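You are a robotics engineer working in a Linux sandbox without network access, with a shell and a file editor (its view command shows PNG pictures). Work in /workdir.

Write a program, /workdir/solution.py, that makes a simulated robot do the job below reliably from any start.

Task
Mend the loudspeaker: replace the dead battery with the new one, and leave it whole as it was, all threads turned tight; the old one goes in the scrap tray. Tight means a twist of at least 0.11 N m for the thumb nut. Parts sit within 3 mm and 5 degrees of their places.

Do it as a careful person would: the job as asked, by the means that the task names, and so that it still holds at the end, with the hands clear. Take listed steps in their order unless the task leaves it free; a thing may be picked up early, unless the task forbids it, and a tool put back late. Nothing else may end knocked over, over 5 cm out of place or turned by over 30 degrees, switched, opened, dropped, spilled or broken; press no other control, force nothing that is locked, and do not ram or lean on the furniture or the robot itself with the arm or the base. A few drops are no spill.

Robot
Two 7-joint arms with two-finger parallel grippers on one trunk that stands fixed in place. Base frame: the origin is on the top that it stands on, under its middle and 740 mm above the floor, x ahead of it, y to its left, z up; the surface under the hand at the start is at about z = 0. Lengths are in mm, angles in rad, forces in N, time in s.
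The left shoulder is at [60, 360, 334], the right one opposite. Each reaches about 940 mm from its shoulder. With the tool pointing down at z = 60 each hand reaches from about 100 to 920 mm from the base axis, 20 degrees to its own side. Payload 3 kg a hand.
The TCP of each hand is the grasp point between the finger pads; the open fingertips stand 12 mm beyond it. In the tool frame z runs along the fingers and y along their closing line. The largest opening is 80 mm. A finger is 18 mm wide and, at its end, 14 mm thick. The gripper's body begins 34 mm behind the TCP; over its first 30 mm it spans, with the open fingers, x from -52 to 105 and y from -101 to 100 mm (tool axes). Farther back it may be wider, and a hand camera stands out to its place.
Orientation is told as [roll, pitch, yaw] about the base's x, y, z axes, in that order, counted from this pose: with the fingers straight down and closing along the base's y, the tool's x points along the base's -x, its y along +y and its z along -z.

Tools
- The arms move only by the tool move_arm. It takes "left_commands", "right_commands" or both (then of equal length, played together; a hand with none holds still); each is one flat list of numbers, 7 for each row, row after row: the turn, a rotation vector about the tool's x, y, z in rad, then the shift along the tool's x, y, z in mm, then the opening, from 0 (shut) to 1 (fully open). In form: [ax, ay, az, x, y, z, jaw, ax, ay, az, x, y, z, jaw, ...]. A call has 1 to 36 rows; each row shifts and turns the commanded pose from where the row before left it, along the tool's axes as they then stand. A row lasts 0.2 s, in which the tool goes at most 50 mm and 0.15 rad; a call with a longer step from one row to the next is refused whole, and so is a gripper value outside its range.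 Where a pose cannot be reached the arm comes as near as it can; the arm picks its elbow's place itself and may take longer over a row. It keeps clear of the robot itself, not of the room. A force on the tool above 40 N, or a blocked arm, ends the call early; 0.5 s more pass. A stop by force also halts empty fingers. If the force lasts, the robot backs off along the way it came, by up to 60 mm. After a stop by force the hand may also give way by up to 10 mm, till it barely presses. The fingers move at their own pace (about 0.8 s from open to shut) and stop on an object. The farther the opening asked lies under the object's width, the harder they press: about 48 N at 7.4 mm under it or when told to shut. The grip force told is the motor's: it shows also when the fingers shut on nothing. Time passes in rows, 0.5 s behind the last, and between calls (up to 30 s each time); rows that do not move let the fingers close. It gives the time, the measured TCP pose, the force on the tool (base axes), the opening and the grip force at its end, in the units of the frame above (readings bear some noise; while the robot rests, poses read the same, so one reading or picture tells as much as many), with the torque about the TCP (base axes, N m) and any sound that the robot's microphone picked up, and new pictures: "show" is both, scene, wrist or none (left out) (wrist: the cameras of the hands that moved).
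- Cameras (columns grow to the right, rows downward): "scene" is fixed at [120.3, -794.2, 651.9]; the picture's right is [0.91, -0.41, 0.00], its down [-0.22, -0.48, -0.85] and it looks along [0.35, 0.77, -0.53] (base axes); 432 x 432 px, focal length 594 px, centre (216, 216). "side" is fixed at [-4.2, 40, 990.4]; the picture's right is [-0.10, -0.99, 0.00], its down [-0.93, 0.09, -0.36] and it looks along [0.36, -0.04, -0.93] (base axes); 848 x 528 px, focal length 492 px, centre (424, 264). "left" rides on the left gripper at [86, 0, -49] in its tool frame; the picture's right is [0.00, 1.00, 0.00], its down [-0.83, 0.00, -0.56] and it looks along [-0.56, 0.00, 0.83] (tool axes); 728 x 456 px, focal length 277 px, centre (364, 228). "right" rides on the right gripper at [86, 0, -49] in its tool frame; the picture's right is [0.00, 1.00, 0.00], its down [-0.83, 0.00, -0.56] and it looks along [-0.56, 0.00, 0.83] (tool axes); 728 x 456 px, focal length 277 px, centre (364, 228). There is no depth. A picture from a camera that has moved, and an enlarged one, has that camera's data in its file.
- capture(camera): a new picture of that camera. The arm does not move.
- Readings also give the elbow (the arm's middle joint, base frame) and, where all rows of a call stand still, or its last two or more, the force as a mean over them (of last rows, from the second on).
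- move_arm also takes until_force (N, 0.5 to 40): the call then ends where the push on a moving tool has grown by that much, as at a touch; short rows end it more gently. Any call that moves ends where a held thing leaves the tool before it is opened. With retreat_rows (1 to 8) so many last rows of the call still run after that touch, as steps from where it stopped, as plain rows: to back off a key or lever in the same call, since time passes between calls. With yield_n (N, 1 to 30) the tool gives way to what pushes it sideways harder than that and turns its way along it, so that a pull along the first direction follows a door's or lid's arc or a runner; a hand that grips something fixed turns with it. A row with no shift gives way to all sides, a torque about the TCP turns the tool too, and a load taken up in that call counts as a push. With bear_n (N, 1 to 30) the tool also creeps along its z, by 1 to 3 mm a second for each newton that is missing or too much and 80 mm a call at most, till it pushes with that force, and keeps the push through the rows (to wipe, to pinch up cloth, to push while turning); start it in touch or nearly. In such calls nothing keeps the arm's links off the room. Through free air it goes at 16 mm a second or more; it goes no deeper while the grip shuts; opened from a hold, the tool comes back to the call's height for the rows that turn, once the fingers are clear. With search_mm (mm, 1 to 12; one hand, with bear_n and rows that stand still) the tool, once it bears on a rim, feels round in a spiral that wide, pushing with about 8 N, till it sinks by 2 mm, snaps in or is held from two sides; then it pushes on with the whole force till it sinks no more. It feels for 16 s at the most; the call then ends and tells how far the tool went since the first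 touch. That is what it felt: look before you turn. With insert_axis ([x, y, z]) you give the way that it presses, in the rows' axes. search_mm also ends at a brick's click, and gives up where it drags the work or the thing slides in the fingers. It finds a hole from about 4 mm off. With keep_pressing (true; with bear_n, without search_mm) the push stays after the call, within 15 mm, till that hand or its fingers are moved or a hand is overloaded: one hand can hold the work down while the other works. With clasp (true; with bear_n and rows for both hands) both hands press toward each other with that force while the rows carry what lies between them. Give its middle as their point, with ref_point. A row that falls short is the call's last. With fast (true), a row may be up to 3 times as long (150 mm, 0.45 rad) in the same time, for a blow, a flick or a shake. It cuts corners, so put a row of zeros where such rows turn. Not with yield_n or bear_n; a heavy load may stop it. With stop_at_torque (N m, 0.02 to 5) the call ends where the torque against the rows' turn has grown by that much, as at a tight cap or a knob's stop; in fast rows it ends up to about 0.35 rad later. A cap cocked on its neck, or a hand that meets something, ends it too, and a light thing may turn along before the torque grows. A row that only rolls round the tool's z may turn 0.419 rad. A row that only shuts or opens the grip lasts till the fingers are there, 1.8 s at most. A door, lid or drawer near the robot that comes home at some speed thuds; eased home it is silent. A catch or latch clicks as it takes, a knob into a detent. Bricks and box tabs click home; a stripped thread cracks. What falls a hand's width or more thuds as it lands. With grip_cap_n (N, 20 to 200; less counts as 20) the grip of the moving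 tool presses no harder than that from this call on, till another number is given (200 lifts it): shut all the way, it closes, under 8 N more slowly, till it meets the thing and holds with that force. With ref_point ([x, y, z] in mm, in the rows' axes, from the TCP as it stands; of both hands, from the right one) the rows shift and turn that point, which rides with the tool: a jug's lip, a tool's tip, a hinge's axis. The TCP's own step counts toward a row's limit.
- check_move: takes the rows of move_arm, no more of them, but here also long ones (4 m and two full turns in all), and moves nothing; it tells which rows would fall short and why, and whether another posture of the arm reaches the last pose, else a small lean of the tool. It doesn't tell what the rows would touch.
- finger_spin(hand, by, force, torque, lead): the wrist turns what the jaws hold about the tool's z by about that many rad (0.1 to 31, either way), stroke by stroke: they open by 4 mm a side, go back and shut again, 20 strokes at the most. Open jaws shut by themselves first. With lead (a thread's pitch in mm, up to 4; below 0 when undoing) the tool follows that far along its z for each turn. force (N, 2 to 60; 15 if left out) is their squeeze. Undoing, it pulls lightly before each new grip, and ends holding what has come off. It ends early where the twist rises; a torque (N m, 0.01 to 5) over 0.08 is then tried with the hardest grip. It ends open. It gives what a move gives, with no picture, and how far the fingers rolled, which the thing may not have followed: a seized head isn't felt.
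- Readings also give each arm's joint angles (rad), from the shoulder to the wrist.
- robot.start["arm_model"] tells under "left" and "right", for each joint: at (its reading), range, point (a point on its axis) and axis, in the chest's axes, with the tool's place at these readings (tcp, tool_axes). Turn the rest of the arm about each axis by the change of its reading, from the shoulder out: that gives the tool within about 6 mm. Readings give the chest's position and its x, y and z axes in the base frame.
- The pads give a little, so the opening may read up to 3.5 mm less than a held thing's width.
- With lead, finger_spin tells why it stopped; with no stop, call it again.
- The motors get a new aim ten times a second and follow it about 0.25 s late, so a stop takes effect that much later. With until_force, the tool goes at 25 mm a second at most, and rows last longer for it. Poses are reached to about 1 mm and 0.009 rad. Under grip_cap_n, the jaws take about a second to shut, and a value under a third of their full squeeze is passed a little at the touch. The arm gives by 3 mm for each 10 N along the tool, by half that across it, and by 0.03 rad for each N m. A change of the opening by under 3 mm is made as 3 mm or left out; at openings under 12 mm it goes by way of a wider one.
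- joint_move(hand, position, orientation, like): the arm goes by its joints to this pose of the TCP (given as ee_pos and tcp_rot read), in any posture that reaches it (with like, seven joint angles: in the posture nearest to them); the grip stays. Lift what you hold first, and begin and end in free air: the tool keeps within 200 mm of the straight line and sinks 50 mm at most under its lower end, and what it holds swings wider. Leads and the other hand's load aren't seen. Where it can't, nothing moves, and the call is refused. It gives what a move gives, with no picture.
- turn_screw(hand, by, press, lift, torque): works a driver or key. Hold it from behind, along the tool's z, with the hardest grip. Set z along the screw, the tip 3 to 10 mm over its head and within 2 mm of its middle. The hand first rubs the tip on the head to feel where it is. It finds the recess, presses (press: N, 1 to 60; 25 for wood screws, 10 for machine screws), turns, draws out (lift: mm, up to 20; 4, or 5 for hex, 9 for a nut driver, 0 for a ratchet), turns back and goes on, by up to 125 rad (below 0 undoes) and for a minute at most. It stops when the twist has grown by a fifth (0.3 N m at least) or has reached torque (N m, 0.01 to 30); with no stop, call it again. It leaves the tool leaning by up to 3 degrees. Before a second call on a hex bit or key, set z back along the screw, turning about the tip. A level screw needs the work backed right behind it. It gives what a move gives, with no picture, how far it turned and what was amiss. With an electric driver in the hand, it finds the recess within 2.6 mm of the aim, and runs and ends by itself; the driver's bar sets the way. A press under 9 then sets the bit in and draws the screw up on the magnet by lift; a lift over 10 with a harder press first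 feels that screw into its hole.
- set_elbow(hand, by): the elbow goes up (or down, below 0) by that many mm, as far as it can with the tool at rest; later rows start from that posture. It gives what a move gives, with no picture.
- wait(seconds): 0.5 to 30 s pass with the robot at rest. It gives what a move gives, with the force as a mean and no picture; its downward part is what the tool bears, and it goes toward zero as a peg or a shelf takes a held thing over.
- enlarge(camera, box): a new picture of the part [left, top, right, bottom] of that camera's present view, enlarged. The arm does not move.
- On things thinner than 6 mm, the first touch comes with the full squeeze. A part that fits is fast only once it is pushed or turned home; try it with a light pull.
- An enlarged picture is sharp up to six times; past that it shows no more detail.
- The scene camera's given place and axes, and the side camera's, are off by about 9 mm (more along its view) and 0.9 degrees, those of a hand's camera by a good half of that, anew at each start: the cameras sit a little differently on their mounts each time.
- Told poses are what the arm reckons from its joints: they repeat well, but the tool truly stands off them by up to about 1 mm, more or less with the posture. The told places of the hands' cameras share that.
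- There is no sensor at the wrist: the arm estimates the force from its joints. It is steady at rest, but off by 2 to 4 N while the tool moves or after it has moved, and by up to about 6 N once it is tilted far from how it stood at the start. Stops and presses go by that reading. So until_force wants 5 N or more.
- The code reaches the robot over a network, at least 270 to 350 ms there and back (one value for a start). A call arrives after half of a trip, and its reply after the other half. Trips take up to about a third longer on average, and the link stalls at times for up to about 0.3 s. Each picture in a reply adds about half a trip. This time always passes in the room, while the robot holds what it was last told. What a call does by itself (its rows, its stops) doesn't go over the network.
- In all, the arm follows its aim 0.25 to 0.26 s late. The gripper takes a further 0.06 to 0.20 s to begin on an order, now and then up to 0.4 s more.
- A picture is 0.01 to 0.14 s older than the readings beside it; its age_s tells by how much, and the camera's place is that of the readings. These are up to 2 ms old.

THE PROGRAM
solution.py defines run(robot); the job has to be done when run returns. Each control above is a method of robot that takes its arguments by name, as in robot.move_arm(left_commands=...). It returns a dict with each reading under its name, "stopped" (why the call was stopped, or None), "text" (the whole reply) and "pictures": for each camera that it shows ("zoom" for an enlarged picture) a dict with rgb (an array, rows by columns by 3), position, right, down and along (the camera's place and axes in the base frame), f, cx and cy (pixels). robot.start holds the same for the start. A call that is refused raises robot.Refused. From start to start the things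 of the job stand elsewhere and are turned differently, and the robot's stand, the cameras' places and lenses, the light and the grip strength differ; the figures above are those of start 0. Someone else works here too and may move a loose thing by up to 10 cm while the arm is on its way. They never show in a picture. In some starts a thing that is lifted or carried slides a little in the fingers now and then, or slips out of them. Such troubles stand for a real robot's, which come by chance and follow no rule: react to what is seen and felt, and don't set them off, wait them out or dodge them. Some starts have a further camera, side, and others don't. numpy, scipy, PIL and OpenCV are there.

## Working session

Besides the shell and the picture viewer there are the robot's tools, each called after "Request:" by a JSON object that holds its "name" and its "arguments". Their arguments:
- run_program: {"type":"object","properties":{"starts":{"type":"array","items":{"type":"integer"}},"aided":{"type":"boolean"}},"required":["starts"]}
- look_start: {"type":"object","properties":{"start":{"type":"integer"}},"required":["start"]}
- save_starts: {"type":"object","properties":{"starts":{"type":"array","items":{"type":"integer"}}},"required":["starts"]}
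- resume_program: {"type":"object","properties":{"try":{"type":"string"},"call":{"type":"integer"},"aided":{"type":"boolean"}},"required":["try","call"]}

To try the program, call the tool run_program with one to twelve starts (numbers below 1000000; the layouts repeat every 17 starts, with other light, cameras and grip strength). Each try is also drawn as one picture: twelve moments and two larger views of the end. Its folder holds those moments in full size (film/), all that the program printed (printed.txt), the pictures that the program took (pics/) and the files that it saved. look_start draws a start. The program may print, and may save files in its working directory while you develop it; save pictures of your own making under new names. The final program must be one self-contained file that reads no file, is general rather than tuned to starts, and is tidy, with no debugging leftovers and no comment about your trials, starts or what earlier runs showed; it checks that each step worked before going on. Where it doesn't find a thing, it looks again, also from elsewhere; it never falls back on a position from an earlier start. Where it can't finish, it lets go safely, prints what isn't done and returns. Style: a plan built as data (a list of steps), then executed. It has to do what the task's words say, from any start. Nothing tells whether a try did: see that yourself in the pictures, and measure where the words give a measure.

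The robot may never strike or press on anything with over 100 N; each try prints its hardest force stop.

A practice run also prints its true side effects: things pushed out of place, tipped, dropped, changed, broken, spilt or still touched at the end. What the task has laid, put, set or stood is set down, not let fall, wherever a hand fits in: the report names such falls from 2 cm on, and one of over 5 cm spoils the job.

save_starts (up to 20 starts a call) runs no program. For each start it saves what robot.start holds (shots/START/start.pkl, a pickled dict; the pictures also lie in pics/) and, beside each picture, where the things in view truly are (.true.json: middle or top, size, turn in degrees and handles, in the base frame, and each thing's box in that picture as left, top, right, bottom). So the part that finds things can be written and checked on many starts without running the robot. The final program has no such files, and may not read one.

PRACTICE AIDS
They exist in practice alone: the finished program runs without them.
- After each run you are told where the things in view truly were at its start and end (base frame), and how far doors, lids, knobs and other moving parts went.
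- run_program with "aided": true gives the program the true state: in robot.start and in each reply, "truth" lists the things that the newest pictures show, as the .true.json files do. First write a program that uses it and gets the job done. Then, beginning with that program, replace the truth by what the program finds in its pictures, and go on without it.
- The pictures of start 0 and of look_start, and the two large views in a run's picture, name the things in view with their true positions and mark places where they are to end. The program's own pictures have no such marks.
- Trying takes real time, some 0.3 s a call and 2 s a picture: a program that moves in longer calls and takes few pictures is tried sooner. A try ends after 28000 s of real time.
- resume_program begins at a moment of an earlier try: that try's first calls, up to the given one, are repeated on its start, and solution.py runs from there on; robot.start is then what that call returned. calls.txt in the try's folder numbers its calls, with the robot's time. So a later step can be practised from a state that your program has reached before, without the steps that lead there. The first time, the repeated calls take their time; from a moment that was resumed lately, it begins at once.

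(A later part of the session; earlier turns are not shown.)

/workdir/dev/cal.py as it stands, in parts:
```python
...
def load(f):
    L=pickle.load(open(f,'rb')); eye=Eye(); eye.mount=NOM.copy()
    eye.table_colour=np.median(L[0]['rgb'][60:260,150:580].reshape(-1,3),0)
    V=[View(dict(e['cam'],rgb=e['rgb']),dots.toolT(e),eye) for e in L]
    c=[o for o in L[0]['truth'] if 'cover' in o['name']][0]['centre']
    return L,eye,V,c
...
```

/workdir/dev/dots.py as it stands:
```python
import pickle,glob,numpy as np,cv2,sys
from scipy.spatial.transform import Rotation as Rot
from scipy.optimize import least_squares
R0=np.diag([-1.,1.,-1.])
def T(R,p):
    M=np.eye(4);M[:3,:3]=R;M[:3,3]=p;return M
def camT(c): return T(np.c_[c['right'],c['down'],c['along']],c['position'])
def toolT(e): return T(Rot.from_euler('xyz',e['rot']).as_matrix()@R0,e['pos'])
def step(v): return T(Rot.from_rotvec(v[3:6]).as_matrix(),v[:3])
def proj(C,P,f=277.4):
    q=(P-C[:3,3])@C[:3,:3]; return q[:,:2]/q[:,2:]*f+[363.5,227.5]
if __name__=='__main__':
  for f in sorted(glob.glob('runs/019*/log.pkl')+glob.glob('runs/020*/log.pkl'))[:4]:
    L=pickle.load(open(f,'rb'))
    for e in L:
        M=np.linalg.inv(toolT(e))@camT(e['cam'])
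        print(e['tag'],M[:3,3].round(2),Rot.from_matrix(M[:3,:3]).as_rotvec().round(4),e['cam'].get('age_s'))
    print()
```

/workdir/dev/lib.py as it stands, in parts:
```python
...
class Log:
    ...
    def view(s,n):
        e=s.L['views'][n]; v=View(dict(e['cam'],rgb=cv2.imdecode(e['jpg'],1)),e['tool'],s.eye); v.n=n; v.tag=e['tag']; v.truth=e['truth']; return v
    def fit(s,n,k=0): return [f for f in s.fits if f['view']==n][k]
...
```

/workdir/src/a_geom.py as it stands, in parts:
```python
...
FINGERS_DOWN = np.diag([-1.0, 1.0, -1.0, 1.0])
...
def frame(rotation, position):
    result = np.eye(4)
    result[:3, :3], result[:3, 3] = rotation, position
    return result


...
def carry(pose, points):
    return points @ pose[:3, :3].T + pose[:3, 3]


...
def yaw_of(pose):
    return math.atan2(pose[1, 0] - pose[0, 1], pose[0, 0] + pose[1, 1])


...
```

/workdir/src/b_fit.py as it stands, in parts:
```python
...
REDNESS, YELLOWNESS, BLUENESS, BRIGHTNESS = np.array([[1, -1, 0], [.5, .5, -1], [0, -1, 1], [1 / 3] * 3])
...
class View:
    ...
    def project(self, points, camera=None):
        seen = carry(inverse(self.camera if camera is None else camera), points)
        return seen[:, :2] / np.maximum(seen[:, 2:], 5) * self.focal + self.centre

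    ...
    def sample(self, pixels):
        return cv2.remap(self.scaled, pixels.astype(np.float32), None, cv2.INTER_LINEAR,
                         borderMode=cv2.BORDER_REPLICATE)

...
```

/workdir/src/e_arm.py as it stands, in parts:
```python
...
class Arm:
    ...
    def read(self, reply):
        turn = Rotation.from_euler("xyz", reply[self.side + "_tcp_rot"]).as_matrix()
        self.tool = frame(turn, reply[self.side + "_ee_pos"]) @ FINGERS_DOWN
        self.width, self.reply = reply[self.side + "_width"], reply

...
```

View /workdir/v/a.png

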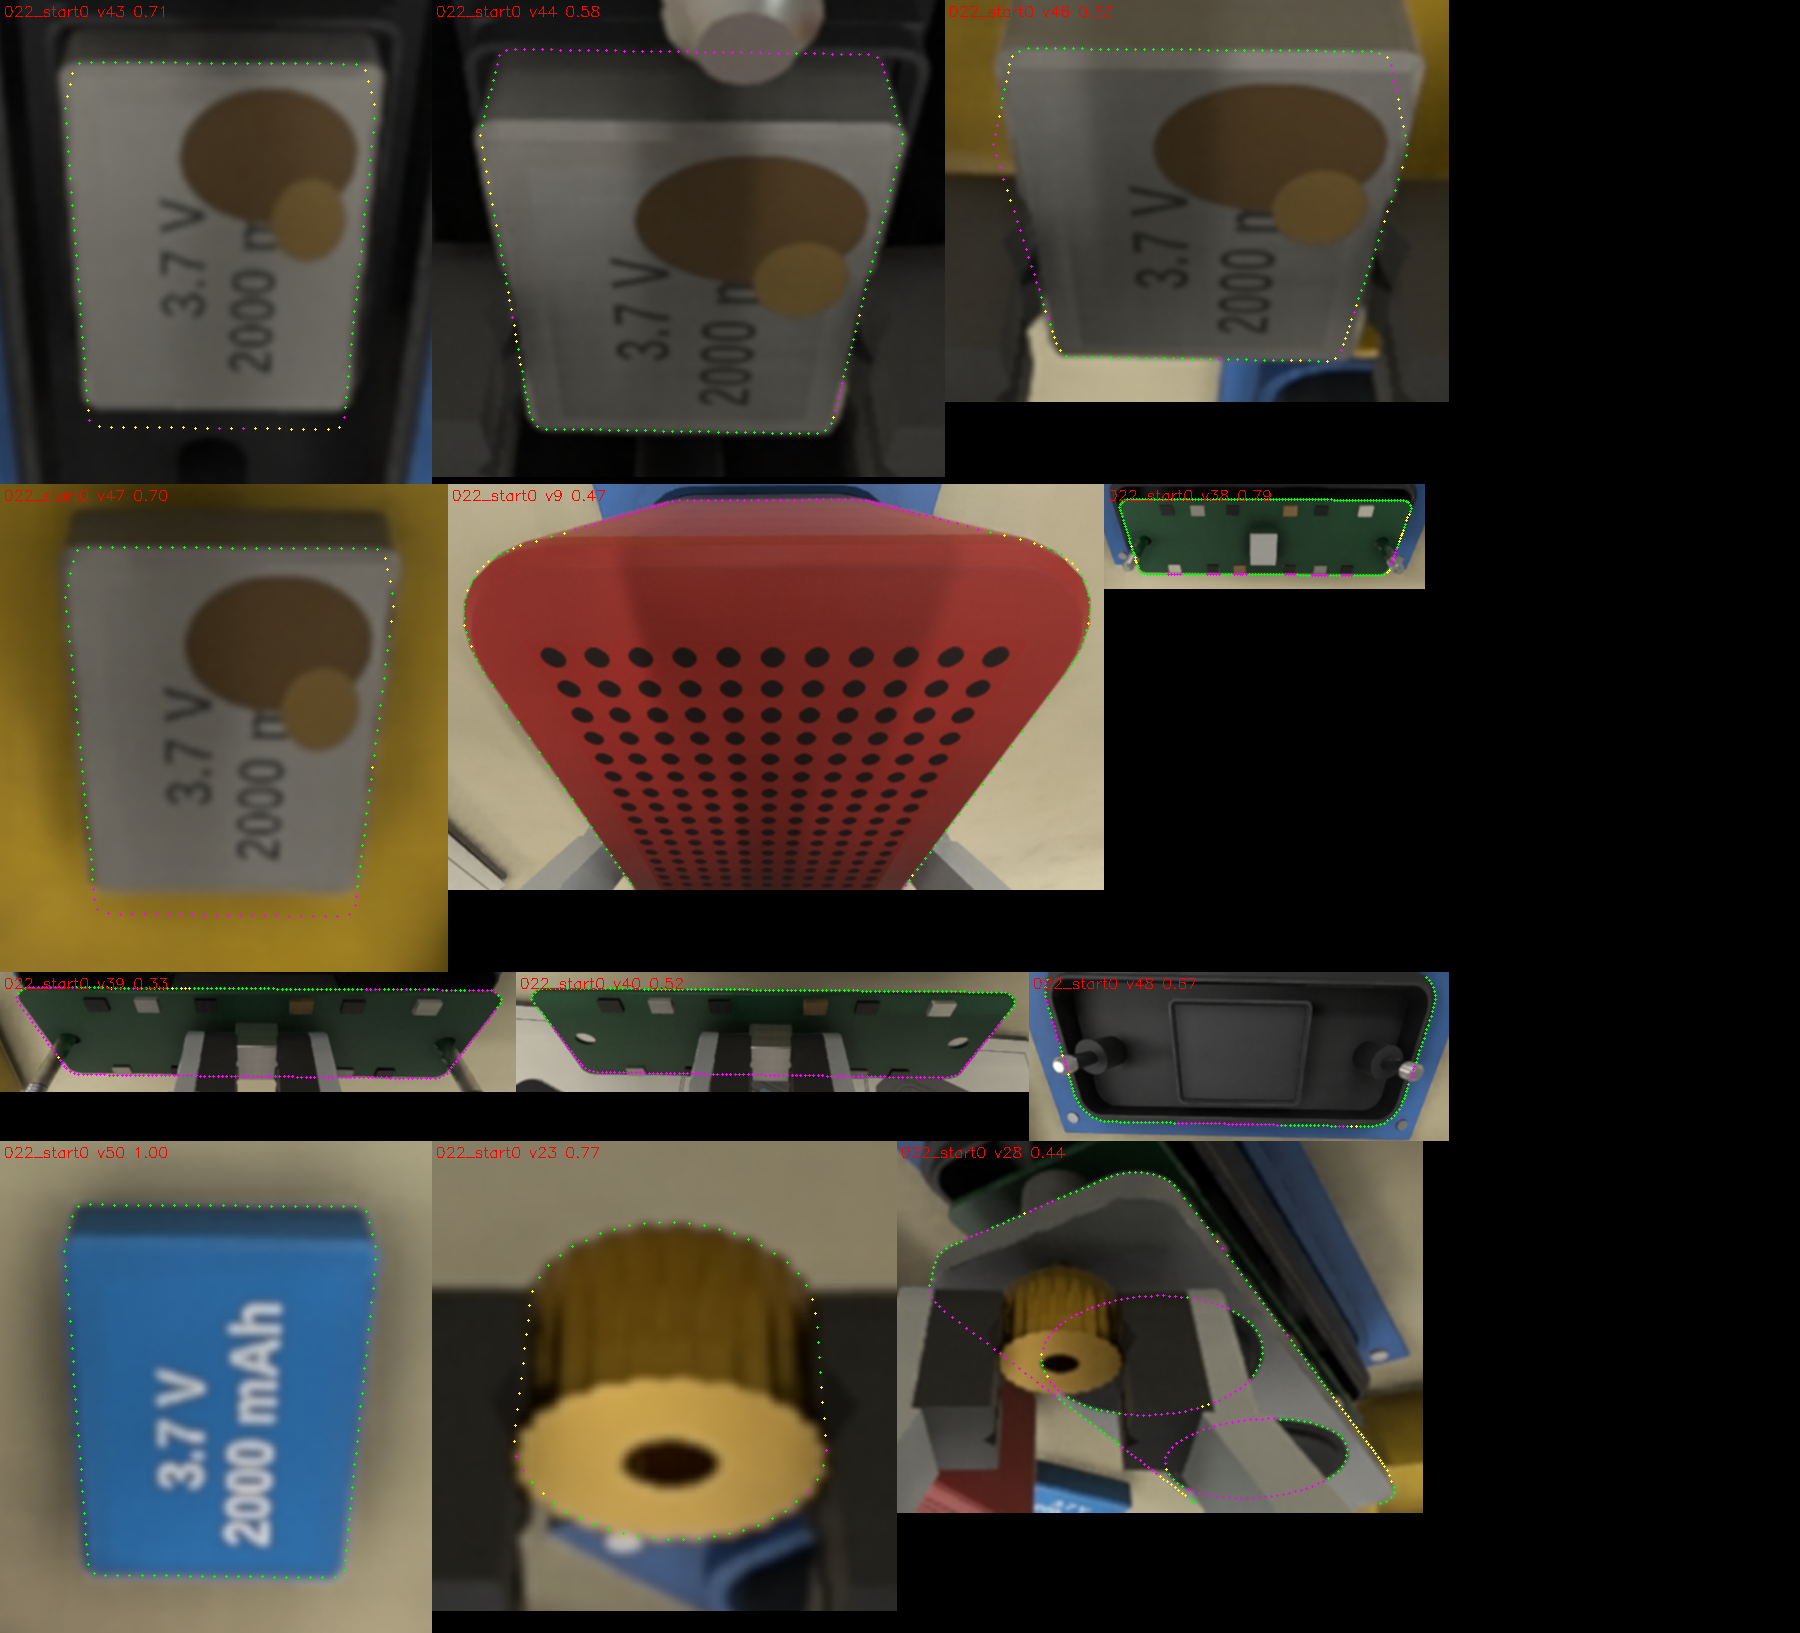

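```bash
cd /workdir; cat > dev/kin.py <<'E'
import pickle
_s=pickle.load(open('shots/0/start.pkl','rb')); AM=_s['arm_model']['right']; CH=np.array(_s['chest position'])
E
python - <<'E'
exec(open('dev/lib.py').read()); exec(open('dev/kin.py').read())
for k,v in AM.items(): print(k,v)
L=Log('022')
for n,pts in ((39,[(-55,-15),(-55,0),(-55,18),(-30,18),(30,18),(30,0),(30,-20),(0,-20),(70,0),(30,26),(30,-25)]),(40,[(-55,-15),(-50,0),(-55,18),(-30,18),(30,18),(30,0),(30,-20),(70,0),(30,26),(30,-25)]),(38,[(-55,-15),(-50,0),(-30,10),(70,0),(30,26),(30,-25)])):
    v=L.view(n); P=L.fit(n)['pose']
    c=np.log(v.sample(v.project(carry(P,np.array([[*p,1.6] for p in pts])))[None])[0])
    print(n); print(np.c_[pts,c@REDNESS,c@BLUENESS,c@BRIGHTNESS].round(2))
E
```

```text
at [0.07051, -0.04835, 0.03805, 2.26788, 0.00227, 0.92153, 0.10664]
range [[-2.86234, 2.86234], [-1.72788, 1.72788], [-2.86234, 2.86234], [0.10472, 3.03687], [-2.86234, 2.86234], [-0.57596, 3.12414], [-3.64774, 2.07694]]
point [[60.0, -360.0, 0.0], [60.0, -360.0, 0.0], [44.8, -361.1, 315.7], [126.7, -352.1, 319.6], [480.5, -313.9, 153.3], [480.5, -313.9, 153.3], [568.0, -304.5, 46.4]]
axis [[0.0, 0.0, 1.0], [-0.0704, 0.9975, 0.0], [-0.0482, -0.0034, 0.9988], [-0.1083, 0.9941, -0.0018], [0.7922, 0.0852, -0.6043], [-0.1069, 0.9943, 0.0], [0.0005, 0.0, -1.0]]
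slides [False, False, False, False, False, False, False]
tcp [568.0, -304.5, -53.6]
tool_axes [[-1.0, -0.0004, -0.0005], [-0.0004, 1.0, 0.0], [0.0005, 0.0, -1.0]]
39
[[-55.   -15.    -0.35  -0.05  -1.28]
 [-55.     0.    -0.28  -0.02  -1.46]
 [-55.    18.    -0.32  -0.03  -1.05]
 [-30.    18.    -0.04   0.11  -0.57]
 [ 30.    18.    -0.21   0.01  -1.09]
 [ 30.     0.    -0.28  -0.03  -1.11]
 [ 30.   -20.    -0.09   0.09  -0.79]
 [  0.   -20.    -0.55  -0.15  -1.69]
 [ 70.     0.    -0.    -0.02  -0.18]
 [ 30.    26.    -0.01   0.    -0.07]
 [ 30.   -25.    -0.13   0.05  -2.54]]
40
[[-55.   -15.    -0.41  -0.07  -1.18]
 [-50.     0.    -0.26  -0.02  -1.13]
 [-55.    18.    -0.23  -0.01  -1.04]
 [-30.    18.    -0.04   0.09  -1.06]
 [ 30.    18.    -0.23  -0.02  -1.15]
 [ 30.     0.    -0.28  -0.06  -1.12]
 [ 30.   -20.    -0.08   0.07  -0.67]
 [ 70.     0.    -0.04   0.11   0.09]
 [ 30.    26.    -0.04   0.11  -0.13]
 [ 30.   -25.     0.01  -0.02  -0.3 ]]
38
[[-55.   -15.    -0.6   -0.15  -1.15]
 [-50.     0.    -0.53  -0.13  -1.22]
 [-30.    10.    -0.51  -0.13  -1.19]
 [ 70.     0.    -0.44   0.57  -0.57]
 [ 30.    26.    -0.01  -0.    -0.03]
 [ 30.   -25.    -0.09   0.18  -2.46]]
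```

```bash
cd /workdir; cat >> dev/kin.py <<'E'
def fk(q):
    T=np.eye(4); pts=[]
    for a,p,ax,v in zip(AM['at'],AM['point'],AM['axis'],q):
        p=np.array(p); pts.append(carry(T,p[None])[0]+CH); R=Rotation.from_rotvec(np.array(ax)/np.linalg.norm(ax)*(v-a)).as_matrix(); T=T@frame(R,p-R@p)
    return pts
def swivel(q):
    p=fk(q); s,e,w=p[0],p[3],p[4]; u=(w-s)/np.linalg.norm(w-s); up=np.array([0,0,1.])-u*u[2]; up/=np.linalg.norm(up); d=e-s
    return math.atan2(d@np.cross(u,up),d@up),e,np.linalg.norm(w-s)
E
python - <<'E'
exec(open('dev/lib.py').read()); exec(open('dev/kin.py').read())
L=Log('022')
for m in L.L['moves'][1:186]:
    if 'look_from' in m[1] or m[0] in (81,82,84,85,102,105,118,119,142,179):
        s,e,d=swivel(m[4]); print(m[0],m[3][:3,3].round(),round(math.degrees(yaw_of(m[3]@FINGERS_DOWN))),np.round(m[4],2),'sw %.2f'%s,e.round(),round(d))
E
```

```text
3 [300. -58. 380.] 90 [ 0.56 -0.4   0.37  2.31 -0.04  1.45 -0.67] sw -0.18 [  -0. -363.  655.] 439
4 [313.  36. 135.] 90 [ 0.58  0.14  0.4   2.5  -0.12  0.51 -0.48] sw 0.05 [ 142. -267.  636.] 382
8 [280. -10. 380.] 0 [ 0.74 -0.34  0.15  2.28  0.28  1.4   0.8 ] sw -0.06 [  32. -369.  659.] 448
9 [518. -70. 380.] -180 [ 0.77 -0.05 -0.2   2.   -0.01  1.19 -2.57] sw 0.01 [ 119. -326.  653.] 520
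10 [303. -88. 381.] 90 [ 0.74 -0.45  0.17  2.37 -0.12  1.46 -0.66] sw -0.09 [   3. -394.  654.] 422
11 [317.  31. 106.] 90 [ 0.77  0.21  0.21  2.5  -0.09  0.44 -0.52] sw 0.04 [ 153. -248.  626.] 381
30 [301. -90. 376.] 90 [ 0.74 -0.47  0.17  2.4  -0.12  1.44 -0.66] sw -0.10 [  -1. -397.  653.] 414
31 [318.  30. 103.] 90 [ 0.77  0.21  0.2   2.51 -0.11  0.42 -0.51] sw 0.04 [ 153. -247.  626.] 379
50 [299. -88. 380.] 90 [ 0.75 -0.47  0.18  2.38 -0.12  1.44 -0.65] sw -0.10 [  -1. -397.  653.] 417
51 [318.  30. 104.] 90 [ 0.76  0.21  0.21  2.51 -0.11  0.43 -0.5 ] sw 0.04 [ 153. -248.  626.] 380
71 [204.  36.  79.] 90 [ 0.96  0.2   0.24  2.65 -0.18  0.31 -0.21] sw 0.05 [ 126. -234.  628.] 338
75 [303. -87. 381.] 90 [ 0.79 -0.44  0.13  2.37 -0.13  1.46 -0.64] sw -0.07 [   9. -397.  654.] 422
76 [318.  30. 112.] 90 [ 0.81  0.19  0.17  2.51 -0.08  0.45 -0.52] sw 0.03 [ 147. -250.  629.] 380
77 [319. -28.  91.] -34 [ 1.03  0.15 -0.11  2.66  0.04  0.33  1.49] sw -0.02 [ 134. -254.  634.] 335
81 [318. -28.  62.] -131 [ 0.02  0.38  0.75  2.59 -0.78  0.36 -2.54] sw 0.26 [ 232. -301.  606.] 355
82 [318. -27.  60.] -35 [ 0.99  0.25 -0.07  2.64  0.06  0.25  1.48] sw -0.02 [ 152. -230.  619.] 340
84 [318. -27.  62.] -131 [ 0.01  0.38  0.76  2.59 -0.78  0.37 -2.53] sw 0.26 [ 232. -302.  606.] 355
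85 [318. -27.  62.] -35 [ 0.98  0.25 -0.06  2.64  0.06  0.26  1.48] sw -0.01 [ 152. -232.  620.] 340
102 [318. -27.  65.] -130 [ 0.02  0.36  0.75  2.6  -0.74  0.37 -2.57] sw 0.25 [ 226. -300.  609.] 353
105 [318. -28.  65.] -131 [ 0.01  0.36  0.76  2.6  -0.73  0.37 -2.57] sw 0.25 [ 226. -301.  609.] 353
108 [383. 215.  68.] -133 [ 0.48  0.85  0.65  1.73 -0.68  0.81 -2.5 ] sw 0.47 [ 285. -186.  494.] 582
112 [304. -87. 379.] 90 [-0.03 -0.68  0.8   2.36  0.22  1.48 -1.01] sw -0.60 [ -91. -296.  616.] 423
113 [318.  31. 112.] 90 [-0.04  0.35  0.95  2.48 -0.57  0.53 -0.18] sw 0.28 [ 215. -299.  615.] 389
114 [318.  88.  91.] -27 [ 0.54  0.39  0.47  2.33 -0.37  0.49  1.78] sw 0.17 [ 201. -231.  599.] 434
118 [318.  88.  62.] -123 [-0.09  0.88  1.08  2.23 -1.18  0.83 -2.34] sw 0.76 [ 334. -311.  505.] 461
119 [318.  88.  61.] -27 [ 0.56  0.47  0.44  2.31 -0.45  0.44  1.84] sw 0.19 [ 219. -219.  582.] 439
142 [317.  88.  65.] -123 [-0.12  0.91  1.12  2.22 -1.2   0.87 -2.33] sw 0.80 [ 339. -319.  499.] 462
145 [324. 229.  68.] -123 [ 0.26  1.09  1.05  1.75 -1.12  1.03 -2.39] sw 0.89 [ 331. -213.  443.] 578
149 [306. -89. 380.] 90 [-1.28  0.64  2.39  2.34 -0.51  1.62 -0.24] sw 0.55 [ 154. -479.  623.] 430
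150 [306. -89. 380.] 90 [-1.28  0.64  2.39  2.34 -0.51  1.62 -0.24] sw 0.55 [ 154. -479.  623.] 430
151 [318.  31. 112.] 90 [-1.13 -0.35  2.18  2.48  0.59  0.54 -1.01] sw -0.28 [  55. -193.  615.] 390
154 [324. 350.  77.] 91 [-1.52 -1.12  2.48  1.17  0.69  1.07 -0.66] sw -0.59 [ 93. -45. 413.] 676
158 [302. -89. 379.] 90 [-0.02 -0.68  0.79  2.38  0.22  1.47 -1.01] sw -0.60 [ -93. -298.  616.] 420
159 [318.  29. 104.] 1 [-0.8  -0.76  1.87  2.42  1.12  0.83  0.22] sw -0.72 [ -48. -136.  545.] 407
162 [429.  34.  70.] 1 [-1.21 -0.92  2.05  2.15  1.16  0.87  0.08] sw -0.79 [ 31. -78. 495.] 481
166 [ 367. -186.  319.] 90 [-0.29 -0.74  0.84  2.57  0.26  1.25 -1.3 ] sw -0.63 [ -87. -252.  604.] 362
167 [318.  31.  95.] 91 [-1.04 -0.49  2.13  2.45  0.82  0.58 -1.17] sw -0.41 [  26. -163.  592.] 399
170 [ 368. -153.   91.] 91 [-1.13 -0.28  1.9   2.76  0.78  0.39 -1.55] sw -0.27 [  82. -224.  630.] 302
171 [ 369. -153.   51.] 92 [-1.46 -0.4   2.27  2.7   1.05  0.35 -1.76] sw -0.31 [ 103. -182.  605.] 323
175 [ 368. -161.   81.] 90 [-1.38 -0.22  2.12  2.78  1.    0.31 -1.78] sw -0.19 [ 108. -239.  633.] 297
176 [382.  35. 114.] 1 [-1.06 -0.69  1.98  2.3   0.97  0.79  0.21] sw -0.62 [  15. -125.  557.] 442
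177 [ 201. -103.   78.] 119 [-0.04 -0.1   1.3   3.02  0.57  0.18 -1.39] sw -0.10 [  55. -280.  651.] 219
178 [ 201. -105.   78.] 118 [-0.04 -0.1   1.29  3.02  0.58  0.18 -1.38] sw -0.10 [  54. -280.  651.] 218
179 [ 201. -104.   18.] 118 [-0.7  -0.6   2.18  2.8   1.65  0.49 -2.14] sw -0.52 [ -63. -169.  568.] 288
182 [383.  31. 112.] 0 [-0.97 -0.89  1.86  2.28  1.15  0.96  0.13] sw -0.84 [ -22. -100.  513.] 448
183 [ 201. -103.   77.] 118 [-0.28 -0.32  1.66  2.95  1.1   0.36 -1.74] sw -0.32 [ -19. -252.  632.] 242
184 [ 219. -137.  320.] 90 [ 0.04 -1.1   0.86  2.68  0.47  1.54 -1.16] sw -0.99 [-200. -309.  525.] 327
185 [ 160. -158.  241.] 129 [ 0.15 -1.72  1.03  3.03  1.04  1.77 -2.02] sw -1.58 [-266. -337.  330.] 214
```

```bash
cd /workdir && ls && wc -l src/*.py && cat build.sh && cat src/a_geom.py src/b_fit.py
```

```text
build.sh
dev
ed.py
lst.py
pics
runs
shots
solution.py
src
start0
v
   99 src/a_geom.py
  136 src/b_fit.py
   52 src/c_parts.py
  182 src/d_find.py
   77 src/e_arm.py
  228 src/f_hand.py
  253 src/g_job.py
   54 src/z_debug.py
 1081 total
#!/bin/bash
cd /workdir
if [ "$1" = final ]; then cat src/[a-g]_*.py > solution.py; else cat src/[a-g]_*.py src/z_debug.py > solution.py; fi
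python -m pyflakes solution.py 2>/dev/null; python -c "import solution" && wc -l solution.py
"""Replace the loudspeaker's dead battery with the right arm and its hand camera."""
import math
from collections import namedtuple
from dataclasses import dataclass

import cv2
import numpy as np
from scipy import ndimage
from scipy.optimize import least_squares
from scipy.spatial.transform import Rotation

QUARTER = math.pi / 2
FINGERS_DOWN = np.diag([-1.0, 1.0, -1.0, 1.0])


class Setback(Exception):
    """A step did not work this time."""


# ---------------------------------------------------------------- poses (4 x 4, mm)

def frame(rotation, position):
    result = np.eye(4)
    result[:3, :3], result[:3, 3] = rotation, position
    return result


def nudge(step):
    """The pose that shifts by step[:3] and turns by the rotation vector step[3:]."""
    return frame(cv2.Rodrigues(np.array(step[3:6], float))[0], step[:3])


def step_of(pose):
    """The opposite of nudge."""
    return np.r_[pose[:3, 3], Rotation.from_matrix(pose[:3, :3]).as_rotvec()]


def flat(x=0.0, y=0.0, z=0.0, yaw=0.0):
    return nudge([x, y, z, 0, 0, yaw])


def hand_pose(x, y, z, yaw, pitch=0.0):
    """Fingers down; a positive pitch lifts the camera's side."""
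    return flat(x, y, z, yaw) @ nudge([0, 0, 0, 0, pitch, 0]) @ FINGERS_DOWN


def inverse(pose):
    return frame(pose[:3, :3].T, -pose[:3, :3].T @ pose[:3, 3])


def carry(pose, points):
    return points @ pose[:3, :3].T + pose[:3, 3]


def raised(pose, height):
    return flat(z=height) @ pose


def wrap(angle, period=2 * math.pi):
    return (angle + period / 2) % period - period / 2


def yaw_of(pose):
    return math.atan2(pose[1, 0] - pose[0, 1], pose[0, 0] + pose[1, 1])


def tilt_of(pose):
    return math.acos(np.clip(pose[2, 2], -1, 1))


def levelled(pose, z):
    return flat(pose[0, 3], pose[1, 3], z, yaw_of(pose))


def apart(one, other):
    """The level distance between two poses."""
    return float(np.linalg.norm(one[:2, 3] - other[:2, 3]))


def outline(length, width, radius, z, x=0.0):
    """The corner points of a level rounded rectangle, counter-clockwise."""
    points = []
    for corner, (sx, sy) in enumerate([(1, 1), (-1, 1), (-1, -1), (1, -1)]):
        for angle in np.linspace(0, QUARTER, 9) + corner * QUARTER:
            points.append([x + sx * (length / 2 - radius) + radius * math.cos(angle),
                           sy * (width / 2 - radius) + radius * math.sin(angle), z])
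    return np.array(points)


def circle(diameter, z, x=0.0):
    return outline(diameter, diameter, diameter / 2, z, x)


def block(length, width, radius, low, high, bevel=0.0, foot_bevel=0.0):
    """The corner points of a rounded block whose top and bottom edges may be bevelled."""
    layers = [(foot_bevel, low), (0, low + foot_bevel), (0, high - bevel), (bevel, high)]
    return np.vstack([outline(length - 2 * inset, width - 2 * inset, max(radius - inset, 0), z) for inset, z in layers])


# ---------------------------------------------------------------- pictures

GAMMA = 2.2

# A colour is a list of soft limits (weights of log red, green and blue; threshold; softness),
# in a picture that is scaled so that the table top is neutral.
REDNESS, YELLOWNESS, BLUENESS, BRIGHTNESS = np.array([[1, -1, 0], [.5, .5, -1], [0, -1, 1], [1 / 3] * 3])
RED = [(REDNESS, .55, .25)]
GREEN = [(-REDNESS, .4, .2), (-BLUENESS, -.15, .2)]
BLUE = [(BLUENESS - REDNESS, .85, .3), (BLUENESS, .3, .2)]
YELLOW = [(YELLOWNESS, .5, .3), (-REDNESS, -.55, .2)]
BLACK = [(-BRIGHTNESS, .85, .3), (REDNESS, -.35, .2), (-REDNESS, -.35, .2)]
GREY = [(-YELLOWNESS, .13, .08), (YELLOWNESS, -.55, .15), (BRIGHTNESS, -.95, .25), (REDNESS, -.3, .15)]

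# An edge is the convex outline of some points as a camera sees it, with a colour on its inner side.
Edge = namedtuple("Edge", "points colour")


def likeness(scaled, colour):
    """How much each pixel has the colour, from 0 to 1."""
    logs = np.log(scaled)
    return np.clip(np.min([.5 + (logs @ weights - level) / (2 * soft) for weights, level, soft in colour], 0), 0, 1)


class View:
    """A picture of the hand camera, and the pose of the tool when it was taken."""

    def __init__(self, picture, tool, eye):
        self.tool, self.eye = tool, eye
        self.focal, self.centre = picture["f"], np.array([picture["cx"], picture["cy"]]) - .5
        light = ((picture["rgb"] + 8.0) / (eye.table_colour + 8)).astype(np.float32) ** GAMMA
        self.scaled = cv2.GaussianBlur(light, (0, 0), .6) ** (1 / GAMMA)
        self.size = np.array(self.scaled.shape[1::-1])

    @property
    def camera(self):
        return self.tool @ self.eye.mount

    def project(self, points, camera=None):
        seen = carry(inverse(self.camera if camera is None else camera), points)
        return seen[:, :2] / np.maximum(seen[:, 2:], 5) * self.focal + self.centre

    def on_level(self, pixels, z):
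        """Where the rays through these pixels meet the height z."""
        camera = self.camera
        rays = np.c_[(np.asarray(pixels, float) - self.centre) / self.focal, np.ones(len(pixels))] @ camera[:3, :3].T
        return camera[:3, 3] + rays * ((z - camera[2, 3]) / np.minimum(rays[:, 2], -.05))[:, None]

    def shows(self, pixels, border=0):
        return np.all((pixels >= border) & (pixels <= self.size - 1 - border), axis=-1)

    def sample(self, pixels):
        return cv2.remap(self.scaled, pixels.astype(np.float32), None, cv2.INTER_LINEAR,
                         borderMode=cv2.BORDER_REPLICATE)

    def silhouette(self, points, margin=0):
        mask = np.zeros(self.scaled.shape[:2], np.uint8)
        hull = cv2.convexHull(np.clip(self.project(points), -5000, 5000).round().astype(np.int32))
        cv2.fillConvexPoly(mask, hull, 1)
        if margin:
            cv2.polylines(mask, [hull], True, 1, 2 * margin)
        return mask > 0

    def trace(self, edge, pose, reach):
        """Model points along an edge, with the picture's nearest matching edge points.

        Gives the model points, the edge's normals, the pixels found, and which were found."""
        corners = self.project(carry(pose, edge.points))
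        order = cv2.convexHull(corners.astype(np.float32), returnPoints=False).ravel()
        sides = corners[np.roll(order, -1)] - corners[order]
        lengths = np.linalg.norm(sides, axis=1) + 1e-9
        ends = np.cumsum(lengths)
        along = (np.arange(count := int(np.clip(ends[-1] / 3, 24, 240))) + .5) * ends[-1] / count
        side = np.searchsorted(ends, along)
        share = ((ends[side] - along) / lengths[side])[:, None]
        points = edge.points[order[side]] * share + edge.points[np.roll(order, -1)[side]] * (1 - share)
        pixels = self.project(carry(pose, points))
        normals = (sides / lengths[:, None])[side][:, ::-1] * [1, -1]
        inside = self.shows(pixels, 4)
        if not inside.any():
            return points[:0], normals[:0], pixels[:0], inside[:0]
        points, pixels, normals = points[inside], pixels[inside], normals[inside]

        offsets = np.arange(-reach - 4, reach + 4.1, .5)
        profile = self.sample(pixels[:, None] + normals[:, None] * offsets[:, None])
        drop = ndimage.correlate1d(likeness(profile, edge.colour), [.2] * 5 + [0] + [-.2] * 5, axis=1, mode="nearest")
        drop[:, np.abs(offsets) > reach] = 0
        best = np.argmax(drop - .15 * np.abs(offsets) / reach, axis=1)
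        rows, light = np.arange(len(best)), profile ** GAMMA
        found = drop[rows, best] > .35
        change = light[rows, np.minimum(best + 4, len(offsets) - 1)] - light[rows, np.maximum(best - 3, 0)]
        steepness = np.maximum(np.einsum("nsc,nc->ns", np.gradient(light, axis=1), change), 1e-7) ** 2
        offset = offsets[best]
        for _ in range(3):
            weight = steepness * np.exp(-.5 * ((offsets - offset[:, None]) / 1.2) ** 2)
            offset = weight @ offsets / weight.sum(1)
        return points, normals, pixels + normals * offset[:, None], found


def align(sightings, spread, reaches):
    """Finds the parameters that lay model edges on the pictures' edges.

    A sighting is (view, edges, placing); placing(parameters) gives the part's pose and the camera's mount.
    spread is how far each parameter may lie from zero. Gives the parameters and the share of the edges
    in view that agree with the pictures."""
    spread = np.array(spread, float)
    values, agreement = np.zeros(len(spread)), 0.0
    for reach in reaches:
        matches, total = [], 0
        for view, edges, placing in sightings:
            pose, mount = placing(values)
            as_seen = view.camera @ inverse(view.tool @ mount) @ pose
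            points, normals, pixels, found = map(np.concatenate, zip(*[view.trace(e, as_seen, reach) for e in edges]))
            matches.append((view, placing, points[found], normals[found], pixels[found]))
            total += len(found)

        def misses(trial):
            result = []
            for view, placing, points, normals, pixels in matches:
                pose, mount = placing(trial)
                result.append(np.sum((view.project(carry(pose, points), view.tool @ mount) - pixels) * normals, 1))
            return np.concatenate(result)

        if len(misses(values)) < 12:
            return values, 0.0
        tolerance = max(.5, reach / 6)
        for turn in range(5):
            miss = misses(values)
            slope = np.array([misses(values + d) - miss for d in np.diag(spread) * 1e-3]).T * 1e3
            weight = 1 / (1 + (miss / (tolerance * (3 if turn == 0 else 1))) ** 2) / (2 * tolerance) ** 2
            values = values - spread * np.linalg.solve(slope.T * weight @ slope + np.eye(len(spread)),
                                                       slope.T * weight @ miss + values / spread)
        agreement = np.sum(np.abs(misses(values)) < .45 * reach) / max(total, 24)
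    return values, float(agreement)
```

```bash
cd /workdir && cat src/c_parts.py src/d_find.py
```

```text
# ---------------------------------------------------------------- the parts

# pose: the hand in the part's frame. width: between the pads. suits: whether the part can be fitted from this grip.
Grip = namedtuple("Grip", "pose width suits")


@dataclass(eq=False)
class Part:
    """Its frame lies in the middle of its underside, x along its length; the speaker's lies on the table."""
    name: str
    size: tuple
    edges: list
    seat: np.ndarray = None  # its place in the speaker's frame
    entry: float = 0.0  # the height of its underside where it first meets the speaker
    grips: tuple = ()


def grips_across(width, yaw, height, shifts=(0,), suits=True):
    """The ways to grip across one width: the plain ones first, then turned round and leaning."""
    return [Grip(flat(yaw=yaw + flip) @ hand_pose(shift, 0, height, 0, pitch), width, suits and not flip and not pitch)
            for pitch in (0, .3, -.3) for flip in (0, math.pi) for shift in shifts]


def body_of(size):
    return block(size[0], size[1], min(size[1] / 5, 10), 0, size[2])


STUD_X, STUD_TOP, TRAY_FLOOR = 58.0, 53.0, 4.0
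THREAD_PITCH, THREAD_TURN, NUT_ON_STUD = 0.8, 38.0, 51.4
JIG_SIZES, SPEAKER_SIZE = [(190, 84, 2), (160, 68, 8)], (150, 58, 61)
CELL = block(49.6, 33.4, 1.5, 0, 10, 1, 1)
CELL_GRIPS = grips_across(34, math.pi, 17.3, (0, -12, 12)) + grips_across(50, QUARTER, 16.5, (0, -7, 7), False)
NUT_GRIPS = [Grip(hand_pose(0, 0, 14.3, math.pi + turn, pitch), 17.5, not pitch)
             for pitch in (0, .3, -.3) for turn in sorted(np.arange(-5, 7) * math.pi / 6, key=abs)]
CONES = [Edge(np.vstack([circle(41, 15.6, x), circle(40, 16.6, x)]), BLACK) for x in (-26, 26)]

COVER = Part("cover", (150, 58, 41), [Edge(block(149.75, 57.75, 11.8, -.3, 40.75, 1), RED)],
             flat(z=19), 56, grips_across(58, math.pi, 26))
NUTS = [Part(name, (18, 18, 9.5), [Edge(block(17.6, 17.6, 8.8, 0, 9.5, .6, .6), YELLOW)],
             flat(x, 0, 46.7), STUD_TOP, NUT_GRIPS)
        for name, x in (("right nut", STUD_X), ("left nut", -STUD_X))]
PLATE = Part("driver plate", (136, 46, 16), [Edge(block(136, 46, 8.1, 11, 15.7, .4), GREY)] + CONES,
             flat(z=30.8), STUD_TOP - 11, grips_across(46, math.pi, 21))
BOARD = Part("board", (132, 44, 9), [Edge(block(132, 44, 4, 0, 1.6), GREEN)],
             flat(z=29), STUD_TOP, grips_across(12, QUARTER, 15))
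DEAD_CELL = Part("dead battery", (50, 34, 10), [Edge(CELL, GREY)], flat(z=18), 23, CELL_GRIPS)
NEW_CELL = Part("new battery", (50, 34, 10), [Edge(CELL, BLUE)], flat(z=18), 23, CELL_GRIPS)
SHELL = Part("shell", (150, 58, 20), [Edge(np.vstack([block(150, 58, 12, 4, 16), outline(146, 54, 10, 19)]), BLACK)],
             flat(z=3))
TRAY = Part("scrap tray", (120, 100, 24), [Edge(block(117, 97, 8, 0, 24), YELLOW)])


# ---------------------------------------------------------------- finding things

CELL_MM = 2.5
GROUND = np.stack(np.meshgrid(np.arange(0, 760, CELL_MM), np.arange(-620, 720, CELL_MM), indexing="ij"), -1)
LEVEL_SPREAD, FREE_SPREAD = (6, 6, .01, 1e-4, 1e-4, .1), (4, 1, 4, .02, .1, .02)


class Eye:
    """What is known about the hand camera: its pose on the tool and the table's colour in its pictures."""

    def __init__(self, picture, tool):
        axes = np.c_[picture["right"], picture["down"], picture["along"]]
        self.mount = inverse(tool) @ frame(Rotation.from_matrix(axes).as_matrix(), picture["position"])
        self.table_colour = np.full(3, 128.0)

    def learn_table(self, view):
        near = GROUND[(np.abs(GROUND[..., 0] - 270) < 140) & (np.abs(GROUND[..., 1] - 50) < 280)][::7]
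        pixels = view.project(np.c_[near, np.zeros(len(near))])
        shade = np.median(view.sample(pixels[view.shows(pixels)][None])[0], axis=0)
        self.table_colour = (self.table_colour + 8) * shade - 8
        view.scaled /= shade

    def calibrate(self, views, cover):
        """Corrects the mount from several views of the closed speaker; gives the cover's pose, or None."""
        def placing(values):
            return cover @ flat(values[6], values[7], 0, values[8]), self.mount @ nudge(values[:6])

        values, agreement = align([(view, COVER.edges, placing) for view in views],
                                  [10] * 3 + [.01] * 3 + [15, 15, .05], (50, 30, 15, 6, 3, 3))
        if agreement < .7:
            return None
        cover, self.mount = placing(values)
        return cover


def refine(views, part, pose, spread=LEVEL_SPREAD, reaches=(14, 6, 3, 3)):
    """The part's pose near the given one, and how well it agrees with the pictures."""
    def placing(values):
        return pose @ nudge(values), views[0].eye.mount

    values, agreement = align([(view, part.edges, placing) for view in views], spread, reaches)
    return placing(values)[0], agreement


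def bare_table(view):
    """The pixels that show the table top."""
    logs = cv2.GaussianBlur(np.log(view.scaled), (0, 0), 1.2)
    plain = ((logs @ YELLOWNESS > -.06) & (logs @ YELLOWNESS < .16)
             & (np.abs(logs @ REDNESS) < .09) & (logs @ BRIGHTNESS > -.9))
    labels, count = ndimage.label(ndimage.binary_opening(plain, iterations=2))
    areas = np.bincount(labels.ravel(), minlength=count + 1)
    areas[0] = 0
    return areas[labels] > 4000


def overhead(view, z):
    """The picture as a map of the ground grid at height z, and the cells that it covers."""
    pixels = view.project(np.c_[GROUND.reshape(-1, 2), np.full(GROUND[..., 0].size, z)]).reshape(GROUND.shape)
    return pixels, view.shows(pixels)


def stencil(edge, yaw, gap):
    """A filter that answers to an edge's colour just inside its outline, and to other colours outside."""
    corners = carry(flat(yaw=yaw), edge.points)[:, 1::-1] / CELL_MM
    half = int(np.abs(corners).max() + gap / CELL_MM + 5)
    inside = np.zeros((2 * half + 1,) * 2, np.uint8)
    cv2.fillConvexPoly(inside, cv2.convexHull(((corners + half) * 16).round().astype(np.int32)), 1, shift=4)
    depth = (ndimage.distance_transform_edt(inside) - ndimage.distance_transform_edt(1 - inside)) * CELL_MM
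    inner, outer = (depth > 0) & (depth < 11), (depth < -gap) & (depth > -gap - 7)
    return (inner / inner.sum() - outer / outer.sum()).astype(np.float32)


def search(view, part, z=0.0):
    """The poses at which the part shows lying flat at height z, the best first."""
    top = np.mean([part.edges[0].points[:, 2].min(), part.edges[0].points[:, 2].max()])
    pixels, covered = overhead(view, z + top)
    patch = view.sample(pixels)
    colours = [(likeness(patch, edge.colour) * covered).astype(np.float32) for edge in part.edges]
    yaws = np.arange(0, math.pi, math.pi / 18) if part.size[0] > part.size[1] else np.zeros(1)
    scores = np.array([np.mean([cv2.filter2D(colour, -1, stencil(edge, yaw, .3 * top + 2))
                                for edge, colour in zip(part.edges, colours)], 0) for yaw in yaws])
    best = scores.max(0)
    peaks = np.argwhere((best == ndimage.maximum_filter(best, int(part.size[1] / CELL_MM))) & (best > .3))
    table = ndimage.binary_fill_holes(bare_table(view))
    found = []
    for row, column in sorted(peaks, key=lambda peak: -best[tuple(peak)])[:8]:
        rough = flat(*GROUND[row, column], z, yaws[scores[:, row, column].argmax()])
        pose, agreement = refine([view], part, rough, reaches=(10, 6, 5))
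        body = carry(pose, body_of(part.size))
        surround = view.silhouette(body, 8) & ~view.silhouette(body, 4)
        if agreement > .5 and surround.any() and table[surround].mean() > .3:
            found.append((agreement * best[row, column], pose))
    return [pose for _, pose in sorted(found, key=lambda entry: -entry[0])]


def label_side(view, pose):
    """Above 0 where a battery's long line of print lies on the -y side of this pose, below 0 on the other."""
    x, y = np.meshgrid(np.arange(-21, 21.1, .5), np.arange(-12, 12.1, .5))
    points = carry(pose, np.c_[x.ravel(), y.ravel(), np.full(x.size, CELL[:, 2].max())])
    face = np.log(view.sample(view.project(points).reshape(*x.shape, 2)))
    ink = np.linalg.norm(face - np.median(face, axis=(0, 1)), axis=2) ** 2 * x ** 2
    return float(-np.sum(ink * np.sign(y)) / np.sum(ink))


# ---------------------------------------------------------------- room to move

TALLEST = 290.0
ROBOT_FOOTPRINTS = [(flat(), (104, 104, 60)), (flat(), (146, 62, 103)),
                    (flat(60, 360), (220, 210, 400)), (flat(60, -360), (220, 210, 400))]


def cells_of(points):
    index = np.rint((points[..., :2] - GROUND[0, 0]) / CELL_MM).astype(int)
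    return np.clip(index[..., 0], 0, GROUND.shape[0] - 1), np.clip(index[..., 1], 0, GROUND.shape[1] - 1)


def stamp(heights, pose, size):
    corners = carry(pose, body_of(size))
    mask = np.zeros(heights.shape, np.uint8)
    cv2.fillConvexPoly(mask, cv2.convexHull(np.c_[cells_of(corners)[::-1]].astype(np.int32)), 1)
    np.maximum(heights, mask * corners[:, 2].max(), out=heights)


def carve(views, known):
    """The greatest height that unknown things can have on each cell, given the table that the views show."""
    heights = np.full(GROUND.shape[:2], TALLEST, np.float32)
    for view in views:
        clear = bare_table(view)
        for pose, size in known:
            clear |= view.silhouette(carry(pose, body_of(size)), 5)
        clear = (~ndimage.binary_opening(~clear, iterations=2, border_value=1)).astype(np.uint8)
        for z in np.arange(0.0, TALLEST, 8):
            pixels, covered = overhead(view, z)
            heights[(cv2.remap(clear, pixels.astype(np.float32), None, cv2.INTER_NEAREST) > 0)
                    & covered & (heights > z)] = z
    beyond = GROUND[:, 0, 0] > 400
    overhang = np.maximum.accumulate(heights[beyond], 0)
    heights[beyond] = np.where(overhang > 100, overhang, heights[beyond])
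    for pose, size in ROBOT_FOOTPRINTS:
        stamp(heights, pose, size)
    return heights


def mesh(x_low, x_high, y_low, y_high, z):
    x, y = np.meshgrid(np.linspace(x_low, x_high, int((x_high - x_low) / 12) + 2),
                       np.linspace(y_low, y_high, int((y_high - y_low) / 12) + 2))
    return np.c_[x.ravel(), y.ravel(), np.full(x.size, z)]


def underside(part, z=0.0):
    return mesh(-part.size[0] / 2, part.size[0] / 2, -part.size[1] / 2, part.size[1] / 2, z)


def gripper_points(opening):
    """Points on the underside of the gripper, in the tool frame."""
    finger = np.vstack([mesh(-9, 9, opening / 2, opening / 2 + 14, 12),
                        mesh(-10, 10, opening / 2 + 20, opening / 2 + 27, -10)])
    return np.vstack([finger, finger * [1, -1, 1], mesh(-30, 30, -101, 101, -34), mesh(40, 105, -26, 26, -34),
                      mesh(-52, -45, -40, 40, -45), circle(130, -130)[::3], circle(150, -220)[::3]])


class Room:
    """A map of heights, and what fits above it."""

    def __init__(self, heights):
        self.heights, self.widened = heights, {}

    def fits(self, poses, points, margin):
        """For each of the poses, whether the points stay off everything when that is widened by the margin."""
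        if margin not in self.widened:
            disc = cv2.getStructuringElement(cv2.MORPH_ELLIPSE, (2 * round(abs(margin) / CELL_MM) + 1,) * 2)
            self.widened[margin] = (cv2.dilate if margin > 0 else cv2.erode)(self.heights, disc)
        poses = np.asarray(poses)
        placed = points @ poses[:, :3, :3].transpose(0, 2, 1) + poses[:, None, :3, 3]
        below = self.widened[margin][cells_of(placed)]
        return np.all((below == 0) | (placed[..., 2] > below + 2), axis=1)

    def cost(self, poses, points, fines):
        """For each of the poses, the sum of the fines for the margins that it does not keep."""
        return sum(fine * ~self.fits(poses, points, margin) for margin, fine in fines.items())
```

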